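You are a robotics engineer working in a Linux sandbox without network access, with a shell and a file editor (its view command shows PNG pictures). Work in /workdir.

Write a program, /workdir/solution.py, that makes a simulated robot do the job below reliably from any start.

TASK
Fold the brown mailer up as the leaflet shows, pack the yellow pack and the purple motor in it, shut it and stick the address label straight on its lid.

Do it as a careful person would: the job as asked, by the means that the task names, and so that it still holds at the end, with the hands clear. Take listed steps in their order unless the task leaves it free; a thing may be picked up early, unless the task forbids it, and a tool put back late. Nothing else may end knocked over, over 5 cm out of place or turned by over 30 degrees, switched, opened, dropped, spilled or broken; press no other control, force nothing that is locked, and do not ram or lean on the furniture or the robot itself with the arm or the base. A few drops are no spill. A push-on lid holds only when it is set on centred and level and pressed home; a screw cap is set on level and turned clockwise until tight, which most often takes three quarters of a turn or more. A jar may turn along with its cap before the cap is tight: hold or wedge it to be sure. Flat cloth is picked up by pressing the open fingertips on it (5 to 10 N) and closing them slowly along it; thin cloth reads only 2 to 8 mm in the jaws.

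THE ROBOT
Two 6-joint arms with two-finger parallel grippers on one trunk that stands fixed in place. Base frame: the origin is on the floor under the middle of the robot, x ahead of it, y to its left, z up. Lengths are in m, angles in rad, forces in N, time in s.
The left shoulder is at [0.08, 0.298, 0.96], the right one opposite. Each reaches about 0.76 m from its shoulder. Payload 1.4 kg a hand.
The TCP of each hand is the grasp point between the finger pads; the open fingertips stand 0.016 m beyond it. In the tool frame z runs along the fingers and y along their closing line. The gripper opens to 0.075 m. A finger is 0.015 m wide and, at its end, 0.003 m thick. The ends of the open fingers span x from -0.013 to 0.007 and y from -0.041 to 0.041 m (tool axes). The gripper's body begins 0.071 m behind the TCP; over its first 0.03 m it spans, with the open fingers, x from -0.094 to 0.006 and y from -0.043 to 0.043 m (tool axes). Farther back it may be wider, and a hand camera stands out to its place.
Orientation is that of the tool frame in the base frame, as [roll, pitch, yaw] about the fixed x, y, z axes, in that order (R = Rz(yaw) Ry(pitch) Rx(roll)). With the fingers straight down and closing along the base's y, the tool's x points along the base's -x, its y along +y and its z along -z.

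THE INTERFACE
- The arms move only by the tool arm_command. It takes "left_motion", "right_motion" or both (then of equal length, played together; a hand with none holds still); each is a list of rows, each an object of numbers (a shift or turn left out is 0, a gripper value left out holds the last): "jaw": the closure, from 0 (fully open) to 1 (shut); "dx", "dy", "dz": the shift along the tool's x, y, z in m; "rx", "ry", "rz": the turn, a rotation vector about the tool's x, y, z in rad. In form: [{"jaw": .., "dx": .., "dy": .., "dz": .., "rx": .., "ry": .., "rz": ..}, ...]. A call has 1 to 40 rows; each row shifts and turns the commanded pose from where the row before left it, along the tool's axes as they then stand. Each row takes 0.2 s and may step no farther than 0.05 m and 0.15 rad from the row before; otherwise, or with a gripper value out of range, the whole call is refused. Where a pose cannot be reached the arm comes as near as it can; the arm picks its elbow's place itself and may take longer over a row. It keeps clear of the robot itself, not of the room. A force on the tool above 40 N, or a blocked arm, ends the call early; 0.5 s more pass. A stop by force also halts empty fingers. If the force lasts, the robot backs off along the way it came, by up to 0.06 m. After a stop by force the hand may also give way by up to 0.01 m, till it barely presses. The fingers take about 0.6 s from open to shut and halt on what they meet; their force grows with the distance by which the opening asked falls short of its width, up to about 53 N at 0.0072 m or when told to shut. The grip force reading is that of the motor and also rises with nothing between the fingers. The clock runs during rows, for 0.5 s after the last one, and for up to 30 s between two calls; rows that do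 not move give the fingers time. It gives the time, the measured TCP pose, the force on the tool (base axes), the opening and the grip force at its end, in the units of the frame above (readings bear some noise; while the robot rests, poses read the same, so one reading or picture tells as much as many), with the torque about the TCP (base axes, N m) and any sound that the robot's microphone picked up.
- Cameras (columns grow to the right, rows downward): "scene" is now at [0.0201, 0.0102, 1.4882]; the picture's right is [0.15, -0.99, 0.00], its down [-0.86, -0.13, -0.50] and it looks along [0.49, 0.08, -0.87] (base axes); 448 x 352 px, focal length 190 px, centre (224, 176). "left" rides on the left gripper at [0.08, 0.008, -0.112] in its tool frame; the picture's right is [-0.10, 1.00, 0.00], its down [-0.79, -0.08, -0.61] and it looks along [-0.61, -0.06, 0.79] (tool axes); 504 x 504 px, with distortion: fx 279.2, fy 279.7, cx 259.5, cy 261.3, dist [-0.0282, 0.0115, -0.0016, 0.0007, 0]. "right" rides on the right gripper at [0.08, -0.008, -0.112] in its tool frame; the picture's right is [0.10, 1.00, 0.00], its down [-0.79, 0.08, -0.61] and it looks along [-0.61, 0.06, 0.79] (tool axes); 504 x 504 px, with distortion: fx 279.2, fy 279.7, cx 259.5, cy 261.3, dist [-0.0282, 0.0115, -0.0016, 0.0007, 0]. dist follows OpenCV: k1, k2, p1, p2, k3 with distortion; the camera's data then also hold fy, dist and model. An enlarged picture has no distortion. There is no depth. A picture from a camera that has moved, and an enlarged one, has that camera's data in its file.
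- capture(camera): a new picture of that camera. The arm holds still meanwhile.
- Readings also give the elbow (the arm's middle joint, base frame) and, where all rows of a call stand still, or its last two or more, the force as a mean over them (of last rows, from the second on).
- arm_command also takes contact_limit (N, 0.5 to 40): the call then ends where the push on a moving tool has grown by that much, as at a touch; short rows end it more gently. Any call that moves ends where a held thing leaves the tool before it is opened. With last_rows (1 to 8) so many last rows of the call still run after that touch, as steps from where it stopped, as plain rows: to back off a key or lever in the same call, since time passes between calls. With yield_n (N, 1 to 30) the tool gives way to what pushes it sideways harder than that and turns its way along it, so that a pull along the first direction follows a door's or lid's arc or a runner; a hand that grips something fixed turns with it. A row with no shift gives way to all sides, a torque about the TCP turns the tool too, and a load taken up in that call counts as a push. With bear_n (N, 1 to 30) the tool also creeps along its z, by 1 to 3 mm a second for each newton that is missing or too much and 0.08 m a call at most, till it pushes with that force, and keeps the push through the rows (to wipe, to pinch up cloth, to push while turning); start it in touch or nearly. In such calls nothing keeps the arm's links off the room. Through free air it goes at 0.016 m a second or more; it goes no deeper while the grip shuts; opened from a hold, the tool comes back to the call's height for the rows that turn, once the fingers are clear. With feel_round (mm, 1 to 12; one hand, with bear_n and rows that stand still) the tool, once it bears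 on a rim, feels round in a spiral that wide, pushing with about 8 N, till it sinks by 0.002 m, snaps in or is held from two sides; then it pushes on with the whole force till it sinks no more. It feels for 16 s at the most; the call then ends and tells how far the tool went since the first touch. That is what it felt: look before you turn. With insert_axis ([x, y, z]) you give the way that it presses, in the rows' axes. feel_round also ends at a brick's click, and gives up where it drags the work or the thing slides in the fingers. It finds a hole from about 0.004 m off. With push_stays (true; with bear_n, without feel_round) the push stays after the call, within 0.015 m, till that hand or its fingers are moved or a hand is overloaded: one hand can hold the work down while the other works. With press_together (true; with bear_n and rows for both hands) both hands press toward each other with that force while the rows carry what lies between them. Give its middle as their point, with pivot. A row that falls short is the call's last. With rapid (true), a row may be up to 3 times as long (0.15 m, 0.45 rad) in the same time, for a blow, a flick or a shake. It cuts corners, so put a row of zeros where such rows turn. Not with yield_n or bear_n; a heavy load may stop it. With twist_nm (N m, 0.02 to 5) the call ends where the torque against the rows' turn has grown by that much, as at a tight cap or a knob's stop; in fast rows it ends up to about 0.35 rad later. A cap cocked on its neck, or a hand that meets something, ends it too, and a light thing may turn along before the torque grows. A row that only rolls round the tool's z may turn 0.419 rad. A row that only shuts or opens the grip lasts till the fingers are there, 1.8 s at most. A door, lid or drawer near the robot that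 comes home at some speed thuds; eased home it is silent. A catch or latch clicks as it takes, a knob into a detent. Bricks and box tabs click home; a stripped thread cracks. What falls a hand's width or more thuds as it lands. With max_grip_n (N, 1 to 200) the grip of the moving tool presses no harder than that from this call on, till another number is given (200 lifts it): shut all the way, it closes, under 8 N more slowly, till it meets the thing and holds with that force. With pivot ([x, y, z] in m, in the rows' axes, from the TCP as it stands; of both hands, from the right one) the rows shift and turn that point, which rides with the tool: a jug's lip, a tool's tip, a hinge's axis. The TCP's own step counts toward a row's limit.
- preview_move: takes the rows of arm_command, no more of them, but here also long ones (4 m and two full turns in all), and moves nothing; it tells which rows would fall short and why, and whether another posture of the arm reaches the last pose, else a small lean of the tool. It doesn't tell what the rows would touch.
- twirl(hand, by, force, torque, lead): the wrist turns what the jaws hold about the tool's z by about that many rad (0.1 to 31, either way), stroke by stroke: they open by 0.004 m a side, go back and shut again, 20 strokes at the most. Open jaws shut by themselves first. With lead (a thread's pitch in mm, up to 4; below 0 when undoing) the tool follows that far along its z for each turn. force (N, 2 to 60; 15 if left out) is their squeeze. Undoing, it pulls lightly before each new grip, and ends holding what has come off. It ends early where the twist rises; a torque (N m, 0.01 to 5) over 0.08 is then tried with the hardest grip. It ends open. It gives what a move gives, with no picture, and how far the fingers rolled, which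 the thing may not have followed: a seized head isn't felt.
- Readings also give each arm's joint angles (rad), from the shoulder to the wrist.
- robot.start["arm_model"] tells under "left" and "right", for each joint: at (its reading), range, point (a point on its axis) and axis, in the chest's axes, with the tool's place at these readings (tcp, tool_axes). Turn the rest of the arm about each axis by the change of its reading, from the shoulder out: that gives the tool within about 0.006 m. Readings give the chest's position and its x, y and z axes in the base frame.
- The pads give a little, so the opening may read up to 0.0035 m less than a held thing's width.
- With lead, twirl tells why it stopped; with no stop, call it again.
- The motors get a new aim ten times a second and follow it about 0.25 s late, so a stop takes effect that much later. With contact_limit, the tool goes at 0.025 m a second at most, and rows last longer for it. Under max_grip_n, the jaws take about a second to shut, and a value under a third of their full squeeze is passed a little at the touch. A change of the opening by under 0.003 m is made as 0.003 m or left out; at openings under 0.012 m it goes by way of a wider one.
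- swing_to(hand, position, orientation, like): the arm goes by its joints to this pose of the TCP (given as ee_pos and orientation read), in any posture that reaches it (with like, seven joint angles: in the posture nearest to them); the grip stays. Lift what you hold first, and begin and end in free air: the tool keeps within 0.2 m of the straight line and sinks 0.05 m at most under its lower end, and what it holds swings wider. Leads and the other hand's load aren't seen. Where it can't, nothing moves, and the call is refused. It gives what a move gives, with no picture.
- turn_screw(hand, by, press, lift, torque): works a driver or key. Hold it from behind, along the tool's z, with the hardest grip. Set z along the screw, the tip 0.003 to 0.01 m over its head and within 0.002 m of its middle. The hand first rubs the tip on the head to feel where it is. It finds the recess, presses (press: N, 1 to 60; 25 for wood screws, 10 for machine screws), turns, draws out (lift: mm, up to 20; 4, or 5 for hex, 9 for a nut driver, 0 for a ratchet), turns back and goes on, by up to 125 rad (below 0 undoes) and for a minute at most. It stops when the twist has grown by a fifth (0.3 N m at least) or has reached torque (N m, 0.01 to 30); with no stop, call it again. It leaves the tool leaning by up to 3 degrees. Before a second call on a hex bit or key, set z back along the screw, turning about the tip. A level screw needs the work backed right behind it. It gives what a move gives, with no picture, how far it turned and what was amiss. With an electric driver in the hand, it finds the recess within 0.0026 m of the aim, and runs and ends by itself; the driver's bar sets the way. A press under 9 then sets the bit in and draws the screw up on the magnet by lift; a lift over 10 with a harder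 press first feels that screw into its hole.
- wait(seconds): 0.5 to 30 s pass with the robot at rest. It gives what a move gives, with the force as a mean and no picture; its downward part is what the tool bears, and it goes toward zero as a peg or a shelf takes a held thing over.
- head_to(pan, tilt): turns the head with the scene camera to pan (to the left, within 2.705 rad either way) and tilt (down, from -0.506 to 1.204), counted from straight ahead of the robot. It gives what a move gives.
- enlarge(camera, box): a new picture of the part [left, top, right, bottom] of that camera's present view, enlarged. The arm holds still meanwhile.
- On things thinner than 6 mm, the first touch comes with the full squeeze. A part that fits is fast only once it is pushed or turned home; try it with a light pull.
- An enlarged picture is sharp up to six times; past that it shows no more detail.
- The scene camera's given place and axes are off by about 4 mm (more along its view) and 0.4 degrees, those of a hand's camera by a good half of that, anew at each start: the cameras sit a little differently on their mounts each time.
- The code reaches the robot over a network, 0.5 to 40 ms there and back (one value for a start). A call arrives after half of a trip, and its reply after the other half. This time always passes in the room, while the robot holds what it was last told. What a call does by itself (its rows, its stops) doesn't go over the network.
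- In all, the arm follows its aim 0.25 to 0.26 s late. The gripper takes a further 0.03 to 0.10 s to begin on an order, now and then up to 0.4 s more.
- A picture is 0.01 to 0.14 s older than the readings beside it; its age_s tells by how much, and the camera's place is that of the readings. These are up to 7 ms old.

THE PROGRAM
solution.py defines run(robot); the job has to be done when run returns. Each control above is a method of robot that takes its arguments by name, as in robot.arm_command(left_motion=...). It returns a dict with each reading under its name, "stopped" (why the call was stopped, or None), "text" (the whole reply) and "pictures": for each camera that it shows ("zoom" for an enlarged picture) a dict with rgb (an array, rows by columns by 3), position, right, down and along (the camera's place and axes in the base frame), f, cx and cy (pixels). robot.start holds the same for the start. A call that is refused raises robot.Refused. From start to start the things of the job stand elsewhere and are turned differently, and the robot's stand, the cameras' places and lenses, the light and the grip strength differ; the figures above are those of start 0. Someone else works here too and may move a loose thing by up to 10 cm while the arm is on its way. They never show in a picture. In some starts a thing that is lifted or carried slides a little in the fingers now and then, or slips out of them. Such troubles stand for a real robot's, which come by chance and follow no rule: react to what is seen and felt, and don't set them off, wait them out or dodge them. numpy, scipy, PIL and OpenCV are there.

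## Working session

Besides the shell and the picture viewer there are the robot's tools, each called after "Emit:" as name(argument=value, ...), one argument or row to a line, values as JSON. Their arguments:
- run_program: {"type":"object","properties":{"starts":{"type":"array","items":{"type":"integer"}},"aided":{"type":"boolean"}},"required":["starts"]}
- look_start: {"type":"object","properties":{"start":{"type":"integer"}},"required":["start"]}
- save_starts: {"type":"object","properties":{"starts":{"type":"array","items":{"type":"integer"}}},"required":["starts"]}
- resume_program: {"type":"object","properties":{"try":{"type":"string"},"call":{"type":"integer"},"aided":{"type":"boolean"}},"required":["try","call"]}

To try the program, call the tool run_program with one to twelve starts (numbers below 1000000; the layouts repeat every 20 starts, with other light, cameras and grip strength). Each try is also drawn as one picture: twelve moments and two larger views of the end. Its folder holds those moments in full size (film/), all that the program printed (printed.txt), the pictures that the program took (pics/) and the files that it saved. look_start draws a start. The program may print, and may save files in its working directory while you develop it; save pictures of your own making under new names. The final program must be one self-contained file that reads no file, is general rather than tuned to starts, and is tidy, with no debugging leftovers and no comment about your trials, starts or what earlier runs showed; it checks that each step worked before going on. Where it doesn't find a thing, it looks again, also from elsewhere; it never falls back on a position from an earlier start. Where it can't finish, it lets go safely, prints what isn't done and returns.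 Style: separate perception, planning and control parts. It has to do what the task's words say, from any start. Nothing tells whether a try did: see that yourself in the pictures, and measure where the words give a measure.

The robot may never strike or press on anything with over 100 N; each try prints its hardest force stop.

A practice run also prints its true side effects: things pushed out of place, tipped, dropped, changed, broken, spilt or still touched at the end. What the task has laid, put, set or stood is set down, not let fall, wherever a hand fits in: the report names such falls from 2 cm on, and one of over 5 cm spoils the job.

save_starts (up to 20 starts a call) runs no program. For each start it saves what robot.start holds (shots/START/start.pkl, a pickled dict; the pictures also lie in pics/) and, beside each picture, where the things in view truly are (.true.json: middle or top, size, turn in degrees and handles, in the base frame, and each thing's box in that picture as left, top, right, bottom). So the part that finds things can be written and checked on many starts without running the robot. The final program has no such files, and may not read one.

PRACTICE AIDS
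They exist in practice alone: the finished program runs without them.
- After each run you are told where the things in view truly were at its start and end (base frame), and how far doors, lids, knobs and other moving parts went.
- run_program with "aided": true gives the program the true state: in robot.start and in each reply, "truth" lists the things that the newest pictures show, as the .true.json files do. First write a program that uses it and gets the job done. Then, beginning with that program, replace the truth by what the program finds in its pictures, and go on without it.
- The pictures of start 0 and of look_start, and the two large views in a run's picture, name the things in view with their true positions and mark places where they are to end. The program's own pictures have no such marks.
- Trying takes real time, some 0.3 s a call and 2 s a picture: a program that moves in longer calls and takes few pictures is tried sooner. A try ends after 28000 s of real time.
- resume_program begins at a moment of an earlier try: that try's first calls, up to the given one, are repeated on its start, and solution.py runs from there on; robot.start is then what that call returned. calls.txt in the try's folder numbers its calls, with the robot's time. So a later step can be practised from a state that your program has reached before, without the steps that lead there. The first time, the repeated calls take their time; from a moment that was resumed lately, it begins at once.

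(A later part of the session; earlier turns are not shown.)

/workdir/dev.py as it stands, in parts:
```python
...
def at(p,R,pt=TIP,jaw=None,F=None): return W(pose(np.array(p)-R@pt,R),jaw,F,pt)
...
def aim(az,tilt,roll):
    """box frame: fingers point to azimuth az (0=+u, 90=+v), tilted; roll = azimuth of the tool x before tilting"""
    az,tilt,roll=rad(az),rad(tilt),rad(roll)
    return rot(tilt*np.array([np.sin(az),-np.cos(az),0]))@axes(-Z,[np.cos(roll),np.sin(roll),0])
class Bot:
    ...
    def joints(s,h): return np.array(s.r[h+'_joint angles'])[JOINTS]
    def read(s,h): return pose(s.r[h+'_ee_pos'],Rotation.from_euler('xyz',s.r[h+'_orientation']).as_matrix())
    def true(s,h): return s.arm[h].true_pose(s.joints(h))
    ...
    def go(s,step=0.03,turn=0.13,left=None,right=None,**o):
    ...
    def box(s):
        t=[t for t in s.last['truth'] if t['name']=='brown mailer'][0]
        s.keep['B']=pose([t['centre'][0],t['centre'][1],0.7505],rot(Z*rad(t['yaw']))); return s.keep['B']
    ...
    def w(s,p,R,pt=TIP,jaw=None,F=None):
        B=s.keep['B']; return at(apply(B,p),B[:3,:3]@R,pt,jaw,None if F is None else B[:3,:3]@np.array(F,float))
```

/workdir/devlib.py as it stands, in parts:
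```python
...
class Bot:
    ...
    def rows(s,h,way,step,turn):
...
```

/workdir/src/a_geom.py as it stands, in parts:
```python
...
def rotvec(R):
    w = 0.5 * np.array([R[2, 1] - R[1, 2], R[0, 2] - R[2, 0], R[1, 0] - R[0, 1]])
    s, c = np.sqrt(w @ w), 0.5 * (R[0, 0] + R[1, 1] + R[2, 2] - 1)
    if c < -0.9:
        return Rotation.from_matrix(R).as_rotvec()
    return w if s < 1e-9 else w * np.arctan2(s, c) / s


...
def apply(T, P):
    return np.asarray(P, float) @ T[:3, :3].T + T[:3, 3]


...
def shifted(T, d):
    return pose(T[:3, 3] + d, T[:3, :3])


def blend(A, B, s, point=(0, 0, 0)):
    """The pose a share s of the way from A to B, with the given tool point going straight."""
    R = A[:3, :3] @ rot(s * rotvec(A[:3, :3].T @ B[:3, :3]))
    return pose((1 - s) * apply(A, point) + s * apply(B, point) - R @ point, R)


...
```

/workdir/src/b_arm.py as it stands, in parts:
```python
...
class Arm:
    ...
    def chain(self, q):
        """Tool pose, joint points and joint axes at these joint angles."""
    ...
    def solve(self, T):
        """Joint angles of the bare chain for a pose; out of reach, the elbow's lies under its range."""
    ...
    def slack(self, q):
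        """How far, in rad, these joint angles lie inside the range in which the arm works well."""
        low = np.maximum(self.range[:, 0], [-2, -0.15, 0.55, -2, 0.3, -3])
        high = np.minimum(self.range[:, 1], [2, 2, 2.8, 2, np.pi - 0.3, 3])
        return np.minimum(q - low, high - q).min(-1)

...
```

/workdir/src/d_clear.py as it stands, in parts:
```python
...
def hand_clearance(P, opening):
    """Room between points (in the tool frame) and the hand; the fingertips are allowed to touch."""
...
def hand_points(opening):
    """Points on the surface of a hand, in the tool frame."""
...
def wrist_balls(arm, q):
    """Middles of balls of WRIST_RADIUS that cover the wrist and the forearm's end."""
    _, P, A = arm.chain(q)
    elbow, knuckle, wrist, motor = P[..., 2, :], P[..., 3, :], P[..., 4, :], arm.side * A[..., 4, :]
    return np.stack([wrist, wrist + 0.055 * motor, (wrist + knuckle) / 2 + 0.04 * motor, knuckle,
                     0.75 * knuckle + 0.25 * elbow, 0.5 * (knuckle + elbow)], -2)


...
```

```bash
cd /workdir && ls runs/002_start0/pics runs/003_start0/pics; cat runs/026_start3/printed.txt | tail -40 | cut -c1-260; python3 - <<'E'
import json,glob
seen={}
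for f in glob.glob('shots/3/pics/*.true.json')+glob.glob('shots/0/pics/*scene.true.json'):
    d=json.load(open(f))
    for t in (d if isinstance(d,list) else d.get('things',d)):
        if t['name'] not in seen: seen[t['name']]=t
for k,t in seen.items():
    if any(w in k for w in('lid','tuck','back wall','goal','feeder','label')): print(json.dumps(t)[:300])
E
```

```text
runs/002_start0/pics:
000_left.json
000_left.png
000_right.json
000_right.png
000_scene.json
000_scene.png

runs/003_start0/pics:
000_left.json
000_left.png
000_right.json
000_right.png
000_scene.json
000_scene.png
004_scene.json
004_scene.png
005_zoom.json
005_zoom.png
006_zoom.json
006_zoom.png
007_zoom.json
007_zoom.png
008_zoom.json
008_zoom.png
009_zoom.json
009_zoom.png
010_zoom.json
010_zoom.png
011_zoom.json
011_zoom.png
012_zoom.json
012_zoom.png
  ([0.415, -0.01, 0.75], -90.0, 0)
TEXT ['left hand out of reach, approached as far as the arm can: row 2 (row 2: the arm would meet the other arm; short by 0.003 m and 0.017 rad)']
0 l err [-111.8   17.1  123.3] rot [-10.  -9.  42.] F [-3. -1. -0.] open 0.0304
     front=0 feL=-0 feR=-0 ([0.415, -0.01, 0.75], -90.0, 0)
4 l err [-113.6   20.3  124.2] rot [-10.  -9.  42.] F [ 0.  1. -2.] open 0.0304
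     front=0 feL=-0 feR=-0 ([0.415, -0.01, 0.75], -90.0, 0)
released  ([0.415, -0.01, 0.75], -90.0, 0)
TEXT ['right hand out of reach, approached as far as the arm can: row 2 (row 2: the arm would meet the other arm; short by 0.005 m and 0.017 rad)']
6 l err [-112.5   14.6  117.9] rot [-11.  -9.  42.] F [ 0. -1. -0.] open 0.0304
 r err [ 44.3 -44.9 139.4] rot [ -9.  -9. -37.] F [-1.  2. -0.] open 0.0304
  ([0.415, -0.01, 0.75], -90.0, 0)
TEXT ['left hand out of reach, approached as far as the arm can: row 1 (row 1: the arm would meet the other arm; short by 0.005 m and 0.017 rad)']
0 l err [-112.    15.   118.3] rot [-11. -10.  42.] F [-1. -0.  0.] open 0.0304
     front=0 feL=-0 feR=-0 ([0.415, -0.01, 0.75], -90.0, 0)
4 l err [-114.2   18.8  118.2] rot [-10.  -9.  42.] F [-0.  1.  0.] open 0.0304
     front=0 feL=-0 feR=-0 ([0.415, -0.01, 0.75], -90.0, 0)
released  ([0.415, -0.01, 0.75], -90.0, 0)
TEXT ['right hand out of reach, approached as far as the arm can: row 3 (row 3: the arm would meet the other arm; short by 0.007 m and 0.035 rad)']
8 l err [-114.1   13.1  112.1] rot [-10.  -9.  42.] F [1. 1. 0.] open 0.0304
 r err [ 42.2 -45.3 140.4] rot [ -9.  -9. -37.] F [-1.  0.  1.] open 0.0304
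  ([0.415, -0.01, 0.75], -90.0, 0)
TEXT ['left hand out of reach, approached as far as the arm can: row 2 (row 2: the arm would meet the other arm; short by 0.007 m and 0.017 rad)']
0 l err [-116.1   16.1  113.3] rot [-10.  -9.  42.] F [ 1. -1.  1.] open 0.0304
     front=0 feL=-0 feR=-0 ([0.415, -0.01, 0.75], -90.0, 0)
4 l err [-118.5   18.6  111.9] rot [-10.  -9.  42.] F [-0.  0.  0.] open 0.0304
     front=0 feL=-0 feR=-0 ([0.415, -0.01, 0.75], -90.0, 0)
released  ([0.415, -0.01, 0.75], -90.0, 0)
TEXT ['right hand out of reach, approached as far as the arm can: row 4 (row 4: the arm would meet the other arm; short by 0.005 m and 0.017 rad)']
10 l err [-119.3   14.9  108.5] rot [-10.  -9.  43.] F [-2. -2. -1.] open 0.0304
 r err [ 43.  -48.  140.1] rot [ -9.  -9. -37.] F [ 3. -3. -2.] open 0.0304
  ([0.415, -0.01, 0.75], -90.0, 0)
TEXT ['left hand out of reach, approached as far as the arm can: row 1 (row 1: the arm would meet the other arm; short by 0.004 m and 0.017 rad)']
0 l err [-118.5   16.5  109.3] rot [-10.  -9.  43.] F [-1. -0.  1.] open 0.0304
     front=0 feL=-0 feR=-0 ([0.415, -0.01, 0.75], -90.0, 0)
4 l err [-121.2   18.7  108. ] rot [-10.  -8.  43.] F [-0.  0. -1.] open 0.0304
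     front=0 feL=-0 feR=-0 ([0.415, -0.01, 0.75], -90.0, 0)
released  ([0.415, -0.01, 0.75], -90.0, 0)
released  ([0.415, -0.01, 0.75], -90.0, 0)
MARK  33
  ([0.415, -0.01, 0.75], -90.0, 0)
{"name": "address label", "centre": [0.418, -0.325, 0.824], "size": [0.06, 0.08, 0.0], "yaw": -90.0, "tilt": 0, "foot_top_z": [0.823, 0.825], "box": [285, 171, 301, 187]}
{"name": "brown mailer left lid wing", "centre": [0.52, 0.214, 0.75], "handles": [[0.522, 0.24, 0.75]], "moves": "turns", "axis": [0.95, 0.31, 0.0], "pivot": [0.526, 0.191, 0.75], "now": 0.0, "shut_open": [90.0, 0.0], "box": [190, 149, 204, 164]}
```

View /workdir/runs/026_start3/film.png

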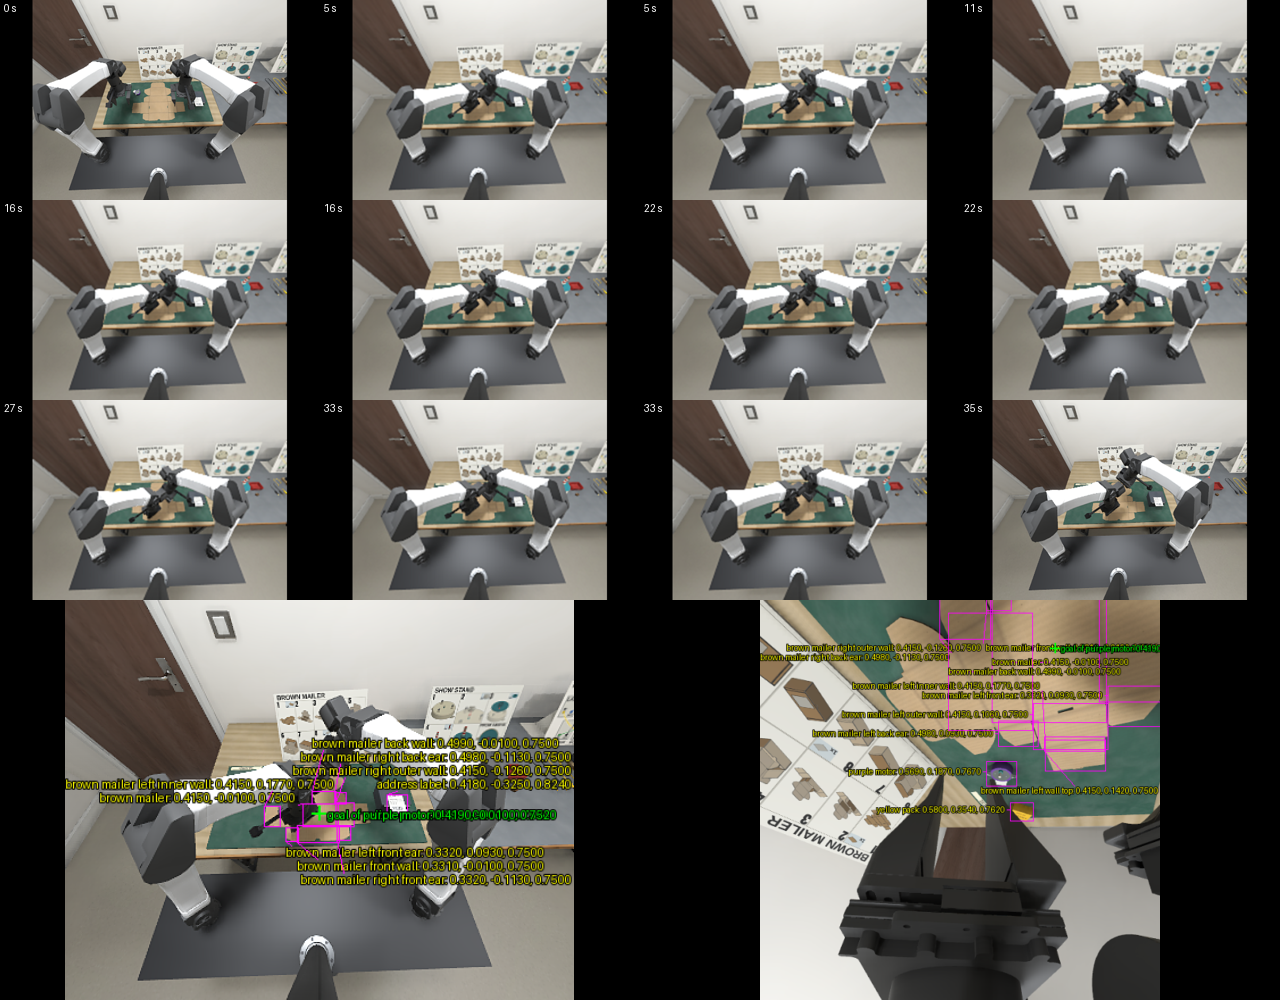

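```bash
cd /workdir && for r in 017 019 020; do echo "== $r"; cat runs/${r}_start3/solution.py | cut -c1-330; done; python3 - <<'E'
import json,glob,pickle
import numpy as np
for n in range(20):
    seen={}
    for f in glob.glob(f'shots/{n}/pics/*.true.json'):
        d=json.load(open(f))
        for t in (d if isinstance(d,list) else d.get('things',d)): seen[t['name']]=t
    g=lambda k: (seen[k]['centre'][:2],seen[k]['yaw']) if k in seen else None
    print(n,g('brown mailer'),'lab',g('address label'),'pack',g('yellow pack'),'mot',g('purple motor'))
E
```

```text
== 017
exec(open('/workdir/dev.py').read())
def run(robot):
    b=Bot(robot,3); B=b.box(); P=lambda u,v,z: apply(B,[u,v,z]); c=P(0,0,0)
    tl=lambda a: axes([0,-np.sin(rad(a)),-np.cos(rad(a))],x=-X)
    RR=axes([0.1,0.8,-0.55],y=[-0.1,1,0]); v=-0.025
    R=tl(58); tip=np.array([-0.003,0,0.016])
    def sw(a,r=0.057,R=R): a=rad(a); return at(P(-0.083-r*np.cos(a)-0.003*np.sin(a),v,r*np.sin(a)-0.003*np.cos(a)),R,tip)
    for a in (70,60,50,40):
        b.go(left=[sw(a,R=tl(70))],step=0.01); b.st(a)
    b.wait(10); b.st('10s')
    b.go(left=[sw(a) for a in range(50,121,10)],step=0.01); b.st()
    b.go(left=[sw(a,R=tl(30)) for a in (130,)],step=0.01); b.st()
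    b.go(right=[at(P(0.075,v,0.02),RR),at(P(0.075,v,0.0015),RR,F=[0,0,-5])])
    b.go(left=[sw(a,R=tl(20)) for a in (140,150)],step=0.01); b.st(); b.show('left'); b.zoom(c,0.25)
    b.wait(20); b.st('20s held')
    b.go(right=[at(P(0.075,v,0.0015),RR,F=[0,0,-15])])
    b.go(left=[sw(a,R=tl(40)) for a in (140,130,120,110)]+[sw(a,R=tl(60)) for a in (100,90)],step=0.01); b.st()
    for a in (80,70,60,50,40):
        b.go(left=[sw(a,R=tl(70))],step=0.01); b.st(a)
    b.wait(10); b.st('10s'); b.zoom(c,0.25)
== 019
exec(open('/workdir/dev.py').read())
def run(robot):
    b=Bot(robot,3); B=b.box(); P=lambda u,v,z: apply(B,[u,v,z]); c=P(0,0,0)
    tl=lambda a: axes([0,-np.sin(rad(a)),-np.cos(rad(a))],x=-X)
    RR=axes([0.1,0.8,-0.55],y=[-0.1,1,0]); RL=tl(45)
    pt=low_tip(RL); v=-0.025
    b.go(right=[at(P(0.0,v,0.08),RR,jaw=1),at(P(0.0,v,0.002),RR)],left=[at(P(-0.23,v,0.06),RL,pt,jaw=0),at(P(-0.226,v,0.002),RL,pt)])
    b.zoom(c,0.25)
    b.go(right=[at(P(0.0,v,0.0015),RR,F=[0,0,-18])],left=[at(P(-0.226,v,0.0005),RL,pt,F=[0,0,-1])])
    b.go(left=[at(P(-0.218,v,0.0005),RL,pt,F=[0,0,-1]),at(P(-0.218,v,0.0005),RL,pt,F=[0,-10,-1])])
    def arc(a,F=10,u0=-0.1515,r=0.0667,R=RL,pt=pt,t=2.5): a=rad(a); return at(P(u0-r*np.cos(a),v,r*np.sin(a)),R,pt,F=[0,-F*np.cos(a)-t*np.sin(a),-F*np.sin(a)+t*np.cos(a)])
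    for a in (15,30,45,60):
        b.go(left=[arc(a)],step=0.006); b.show('left',a); b.st('    ')
    b.go(left=[arc(45,0,t=0),arc(45,0,r=0.085,t=0)]); b.st('released')
    R=tl(58); tip=np.array([-0.003,0,0.016])
    b.go(left=[at(P(-0.24,v,0.06),R,tip,jaw=1),at(P(-0.23,v,0.004),R,tip)]);b.st('released')
    b.go(left=[at(P(-0.14,v,0.003),R,tip)],step=0.02); b.show('left'); b.st('under')
    def sw(a,r=0.055): 
        R=tl(np.interp(a,[60,100,150],[60,55,15])); a=rad(a); return at(P(-0.083-r*np.cos(a)-0.003*np.sin(a),v,r*np.sin(a)-0.003*np.cos(a)),R,tip)
    b.go(left=[sw(a) for a in range(20,121,10)],step=0.02); b.st(120)
    b.go(left=[sw(a) for a in range(110,39,-10)],step=0.02); b.st('back')
    b.go(right=[at(P(0.0,v,0.0015),RR),at(P(0.0,v,0.02),RR),at(P(0.065,v,0.02),RR),at(P(0.065,v,0.0015),RR),at(P(0.065,v,0.0015),RR,F=[0,0,-18])])
    b.mark()
    for top,hold in ((130,0),(130,0),(130,25),(150,0),(170,0),(180,0),(200,0),(200,20)):
        b.go(left=[sw(a) for a in range(60,top+1,10)],step=0.02); b.st(top,'low liw lwt'); b.show('left')
        if hold: b.wait(hold); b.st('  held','low')
        if top==180: b.zoom(c,0.25)
        b.go(left=[sw(a) for a in range(top,49,-10)],step=0.02); b.st('   back','low')
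    b.wait(30); b.st('30s','low')
== 020
exec(open('/workdir/dev.py').read())
def run(robot):
    b=Bot(robot,3); B=pose([0.415,-0.01,0.7505],rot(Z*rad(-90))); P=lambda u,v,z: apply(B,[u,v,z]); c=P(0,0,0)
    tl=lambda a: axes([0,-np.sin(rad(a)),-np.cos(rad(a))],x=-X)
    v=-0.01; tip=np.array([-0.003,0,0.016])
    def sw(a,r=0.055): 
        R=tl(np.interp(a,[60,100,150],[60,55,15])); a=rad(a); return at(P(-0.083-r*np.cos(a)-0.003*np.sin(a),v,r*np.sin(a)-0.003*np.cos(a)),R,tip)
    b.st(); b.show('right'); b.zoom(P(0,-0.0,0)+[0,-0.15,0],0.25); b.cap('right')
    for a in range(60,131,10):
        b.go(left=[sw(a)]); b.st(a); b.show('right')
0 ([0.392, 0.072], -72.0) lab ([0.41, -0.261], -90.0) pack ([0.349, 0.377], -173.0) mot ([0.447, 0.414], 127.0)
1 ([0.465, -0.06], -90.0) lab ([0.468, -0.375], -90.0) pack ([0.567, 0.15], 59.0) mot ([0.603, 0.314], 2.0)
2 ([0.483, 0.034], 43.0) lab ([0.416, -0.242], -90.0) pack ([0.574, 0.303], -67.0) mot ([0.33, 0.331], 87.0)
3 ([0.415, -0.01], -90.0) lab ([0.418, -0.325], -90.0) pack ([0.58, 0.354], -41.0) mot ([0.569, 0.187], 68.0)
4 ([0.358, 0.193], -90.0) lab ([0.358, -0.122], -90.0) pack ([0.531, 0.51], 68.0) mot ([0.263, 0.405], 130.0)
5 ([0.429, 0.019], -107.0) lab ([0.461, -0.305], -90.0) pack ([0.436, 0.324], 61.0) mot ([0.647, 0.181], -150.0)
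6 ([0.463, 0.009], -90.0) lab ([0.467, -0.306], -90.0) pack ([0.546, 0.196], 177.0) mot ([0.432, 0.369], 90.0)
7 ([0.466, 0.07], -90.0) lab ([0.469, -0.245], -90.0) pack ([0.629, 0.262], 38.0) mot ([0.402, 0.332], -21.0)
8 ([0.413, 0.027], -89.0) lab ([0.42, -0.287], -89.0) pack ([0.518, 0.387], -144.0) mot ([0.363, 0.379], 159.0)
9 ([0.363, 0.134], -89.0) lab ([0.368, -0.181], -89.0) pack ([0.534, 0.344], -34.0) mot ([0.433, 0.469], 104.0)
10 ([0.478, 0.103], -151.0) lab ([0.412, -0.273], -90.0) pack ([0.351, 0.312], 62.0) mot ([0.451, 0.385], 142.0)
11 ([0.462, 0.04], -84.0) lab ([0.456, -0.301], -90.0) pack ([0.586, 0.347], -10.0) mot ([0.441, 0.371], 5.0)
12 ([0.357, 0.029], -91.0) lab ([0.355, -0.286], -91.0) pack ([0.504, 0.251], -137.0) mot ([0.288, 0.35], 112.0)
13 ([0.415, 0.14], -90.0) lab ([0.418, -0.175], -90.0) pack ([0.622, 0.441], 162.0) mot ([0.524, 0.321], -22.0)
14 ([0.462, -0.015], -90.0) lab ([0.468, -0.33], -90.0) pack ([0.548, 0.306], 172.0) mot ([0.434, 0.329], 100.0)
15 ([0.359, 0.187], -104.0) lab ([0.365, -0.217], -90.0) pack ([0.532, 0.365], -111.0) mot ([0.467, 0.465], 154.0)
16 ([0.463, 0.169], -91.0) lab ([0.463, -0.146], -91.0) pack ([0.624, 0.355], -179.0) mot ([0.509, 0.501], -86.0)
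17 ([0.519, -0.087], 32.0) lab ([0.468, -0.375], -90.0) pack ([0.679, 0.183], -111.0) mot ([0.427, 0.308], 130.0)
18 ([0.456, -0.061], -90.0) lab ([0.461, -0.376], -90.0) pack ([0.659, 0.127], 132.0) mot ([0.438, 0.283], -167.0)
19 ([0.402, -0.1], -69.0) lab ([0.414, -0.394], -89.0) pack ([0.479, 0.215], 52.0) mot ([0.346, 0.281], 150.0)
```

```bash
cd /workdir && cp -r src old/src1 && cp dev.py old/dev2.py && cat > solution.py <<'E'
exec(open('/workdir/dev.py').read())
import re
def run(robot):
    b=Bot(robot,3); B=b.box(); w=b.w; rng=np.random.default_rng(0); out=[]; shown=0
    for (p,R,jaw) in (((0.02,0,0.12),aim(180,0,-90),0),((0.02,0,0.10),aim(180,40,-90),1),((0.0,0,0.10),aim(150,35,0),1)):
        b.go(left=[at([0.3,0.42,0.96],DOWN)]); b.go(right=[w(p,R,jaw=jaw)],step=0.04)
        b.jaw('left',jaw,4)
        qr=b.joints('right'); T0=b.read('left'); A=b.arm['left']; n=0
        while n<150:
            T1=w(np.array(p)+rng.uniform([-0.05,-0.1,-0.03],[0.08,0.1,0.1]),aim(rng.uniform(-90,120),rng.uniform(0,55),rng.uniform(-230,20))).T
            Tm=shifted(T1,[0,0.25,0]); qs=A.solve(np.array([blend(Tm,T1,s) for s in np.linspace(0,1,8)]))
            if A.slack(qs).min()<0.05: continue
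            n+=1; rows=[]; P=T0
            for T in [Tm]+[blend(Tm,T1,s) for s in np.linspace(0,1,26)[1:]]:
                D=inv(P)@T; rows.append(dict(zip(['dx','dy','dz','rx','ry','rz'],np.r_[D[:3,3],rotvec(D[:3,:3])].tolist()))); P=T
            try: t=robot.preview_move(left_motion=rows)['text']
            except robot.Refused as e: t='REF '+str(e)
            out.append((qr,jaw,Tm,T1,t))
            if shown<3: print(t[:600]); shown+=1
    pickle.dump(out,open('guard.pkl','wb'))
E
```

```text
(no output)
```

Emit:
run_program(
  starts=[3],
  aided=true,
)

```text
start 3: the program ran to its end; ended at 20 s after 459 calls; force stops 0; side effects: none; picture: runs/027_start3/film.png
truly, at the start (base frame, m): brown mailer middle [0.415, -0.01, 0.75], turned -90.0 degrees; yellow pack middle [0.58, 0.354, 0.762], turned -41.0 degrees; brown mailer inside top [0.419, -0.01, 0.752], turned -90.0 degrees; purple motor middle [0.569, 0.187, 0.767], turned 68.0 degrees; address label middle [0.418, -0.325, 0.824], turned -90.0 degrees; brown mailer left inner wall middle [0.415, 0.177, 0.75], turned to -0.0 degrees (shut 90.0, open 0.0); brown mailer left wall top middle [0.415, 0.142, 0.75], turned to -0.0 degrees (shut 90.0, open 0.0); brown mailer right front ear middle [0.332, -0.113, 0.75], turned to -0.0 degrees (shut 90.0, open 0.0); brown mailer left front ear middle [0.332, 0.093, 0.75], turned to -0.0 degrees (shut 90.0, open 0.0); brown mailer left outer wall middle [0.415, 0.106, 0.75], turned to -0.0 degrees (shut 90.0, open 0.0); brown mailer right wall top middle [0.415, -0.162, 0.75], turned to -0.0 degrees (shut 90.0, open 0.0); brown mailer right outer wall middle [0.415, -0.126, 0.75], turned to 0.0 degrees (shut 90.0, open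 0.0); brown mailer right inner wall middle [0.415, -0.197, 0.75], turned to -0.0 degrees (shut 90.0, open 0.0); brown mailer front wall middle [0.331, -0.01, 0.75], turned to 0.0 degrees (shut 90.0, open 0.0); brown mailer left back ear middle [0.498, 0.093, 0.75], turned to 0.0 degrees (shut 90.0, open 0.0); brown mailer right back ear middle [0.498, -0.113, 0.75], turned to 0.0 degrees (shut 90.0, open 0.0)
truly, at the end (base frame, m): brown mailer middle [0.415, -0.01, 0.75], turned -90.0 degrees; yellow pack middle [0.58, 0.354, 0.762], turned -41.0 degrees; brown mailer inside top [0.419, -0.01, 0.752], turned -90.0 degrees; purple motor middle [0.569, 0.187, 0.767], turned 68.0 degrees; address label middle [0.418, -0.325, 0.824], turned -90.0 degrees; brown mailer front wall middle [0.331, -0.01, 0.75], turned to 0.0 degrees (shut 90.0, open 0.0); parcel board middle [0.49, -0.01, 0.744], turned -90.0 degrees; brown mailer back wall middle [0.499, -0.01, 0.75], turned to -0.0 degrees (shut 90.0, open 0.0); brown mailer right outer wall middle [0.415, -0.126, 0.75], turned to 0.0 degrees (shut 90.0, open 0.0); brown mailer right front ear middle [0.332, -0.113, 0.75], turned to -0.0 degrees (shut 90.0, open 0.0); brown mailer right back ear middle [0.498, -0.113, 0.75], turned to 0.0 degrees (shut 90.0, open 0.0); brown mailer left outer wall middle [0.415, 0.106, 0.75], turned to -0.0 degrees (shut 90.0, open 0.0); brown mailer left front ear middle [0.332, 0.093, 0.75], turned to -0.0 degrees (shut 90.0, open 0.0); brown mailer right wall top middle [0.415, -0.162, 0.75], turned to -0.0 degrees (shut 90.0, open 0.0); brown mailer left back ear middle [0.498, 0.093, 0.75], turned to 0.0 degrees (shut 90.0, open 0.0); brown mailer left wall top middle [0.415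, 0.142, 0.75], turned to -0.0 degrees (shut 90.0, open 0.0)
truly, parts that move: brown mailer left inner wall turns from 90 (shut) to 0 (open) degrees: -0 at the start, -0 to -0 on the way, -0 at the end; brown mailer left wall top turns from 90 (shut) to 0 (open) degrees: -0 at the start, -0 to -0 on the way, -0 at the end; brown mailer right front ear turns from 90 (shut) to 0 (open) degrees: -0 at the start, -0 to -0 on the way, -0 at the end; brown mailer left front ear turns from 90 (shut) to 0 (open) degrees: -0 at the start, -0 to -0 on the way, -0 at the end; brown mailer left outer wall turns from 90 (shut) to 0 (open) degrees: -0 at the start, -0 to -0 on the way, -0 at the end; brown mailer right wall top turns from 90 (shut) to 0 (open) degrees: -0 at the start, -0 to -0 on the way, -0 at the end; brown mailer right outer wall turns from 90 (shut) to 0 (open) degrees: 0 at the start, 0 to 0 on the way, 0 at the end; brown mailer right inner wall turns from 90 (shut) to 0 (open) degrees: -0 at the start, -0 to -0 on the way, -0 at the end
left hand would fall short: row 20, 21, 22, 23, 24, 25, 26 (row 20: the arm would meet the other arm; short by 0.011 m and 0.0 rad; no clear posture reaches the last pose from here; it does with the tool turned by [0.105, -0.227, 0.105] rad about the base axes)
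left hand would fall short: row 13, 14, 15, 16, 17, 18, 19, 20, 21, 22, 23, 24, 25, 26 (row 13: the arm would meet the other arm; short by 0.008 m and 0.0 rad; no clear posture reaches the last pose from here)
left hand would fall short: row 23, 24, 25, 26 (row 23: the arm would meet the other arm; short by 0.006 m and 0.0 rad; no clear posture reaches the last pose from here; it does with the tool turned by [-0.227, -0.122, 0.0] rad about the base axes)
```

```bash
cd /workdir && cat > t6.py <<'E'
exec(open('off.py').read())
import re
D=pickle.load(open('runs/027_start3/guard.pkl','rb'))
def parts(arm,q,opening):
    T,P,A=arm.chain(q); wb=wrist_balls(arm,q)
    return T,wb,P
def gap(ql,qr,op):
    Tl,wl,Pl=parts(ARM['left'],ql,op); Tr,wr,Pr=parts(ARM['right'],qr,op); HP=hand_points(op); res={}
    for nm,(Ta,wa,Tb,wb) in dict(l=(Tl,wl,Tr,wr),r=(Tr,wr,Tl,wl)).items():
        c=hand_clearance(apply(inv(Tb)@Ta,HP),op); res[nm+'hand%d'%c.argmin()]=c.min()
        c=hand_clearance(apply(inv(Tb),wa),op)-0.04; res[nm+'ball%d'%c.argmin()]=c.min()
    d=np.linalg.norm(wl[:,None]-wr[None],axis=-1)-0.08; res['bb%d%d'%np.unravel_index(d.argmin(),d.shape)]=d.min()
    k=min(res,key=res.get); return res[k],k
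out=[];free=[]
for qr,jaw,Tm,T1,t in D:
    m=re.search(r'\(row (\d+): the arm would meet the other arm; short by ([\d.]+)',t); op=0.075*(1-jaw)
    if m:
        k=int(m[1]); 
        if k<3: continue
        s=(k-1)/25-float(m[2])/0.25
        g,w=gap(ARM['left'].solve(blend(Tm,T1,s)),qr,op); out.append((round(g*1000),w,jaw))
    elif 'short' not in t: free.append(round(1000*min(gap(ARM['left'].solve(blend(Tm,T1,s)),qr,op)[0] for s in np.linspace(0.5,1,10))))
out.sort(); print(len(out),np.percentile([o[0] for o in out],[0,5,25,50,75,90,95,100])); print(out[-25:]); print(out[:10]); print(sorted(free)[:20])
E
python3 t6.py
```

```text
276 [-27. -21. -15. -11.  -5.   0.   2.  14.]
[(0, 'rhand34', 1), (1, 'lhand0', 0), (1, 'lhand8', 0), (1, 'rball0', 0), (1, 'rball1', 0), (1, 'rball2', 0), (2, 'bb12', 0), (2, 'lball1', 1), (2, 'lhand11', 0), (2, 'lhand29', 1), (2, 'lhand4', 0), (2, 'rhand27', 0), (2, 'rhand58', 1), (3, 'lhand54', 1), (3, 'rball1', 0), (3, 'rhand53', 0), (4, 'rball1', 1), (5, 'lhand36', 1), (5, 'rhand25', 0), (6, 'lhand23', 0), (7, 'lhand59', 0), (7, 'rball3', 1), (11, 'rhand59', 1), (13, 'rhand42', 1), (14, 'lhand17', 1)]
[(-27, 'rball1', 1), (-26, 'rball1', 1), (-26, 'rball1', 1), (-26, 'rhand76', 0), (-25, 'rball1', 1), (-24, 'lball1', 1), (-24, 'rball1', 1), (-23, 'lball1', 1), (-23, 'rball0', 0), (-23, 'rhand78', 0)]
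[-29, -27, -26, -24, -21, -21, -21, -20, -20, -20, -19, -19, -19, -19, -19, -18, -17, -17, -17, -17]
```

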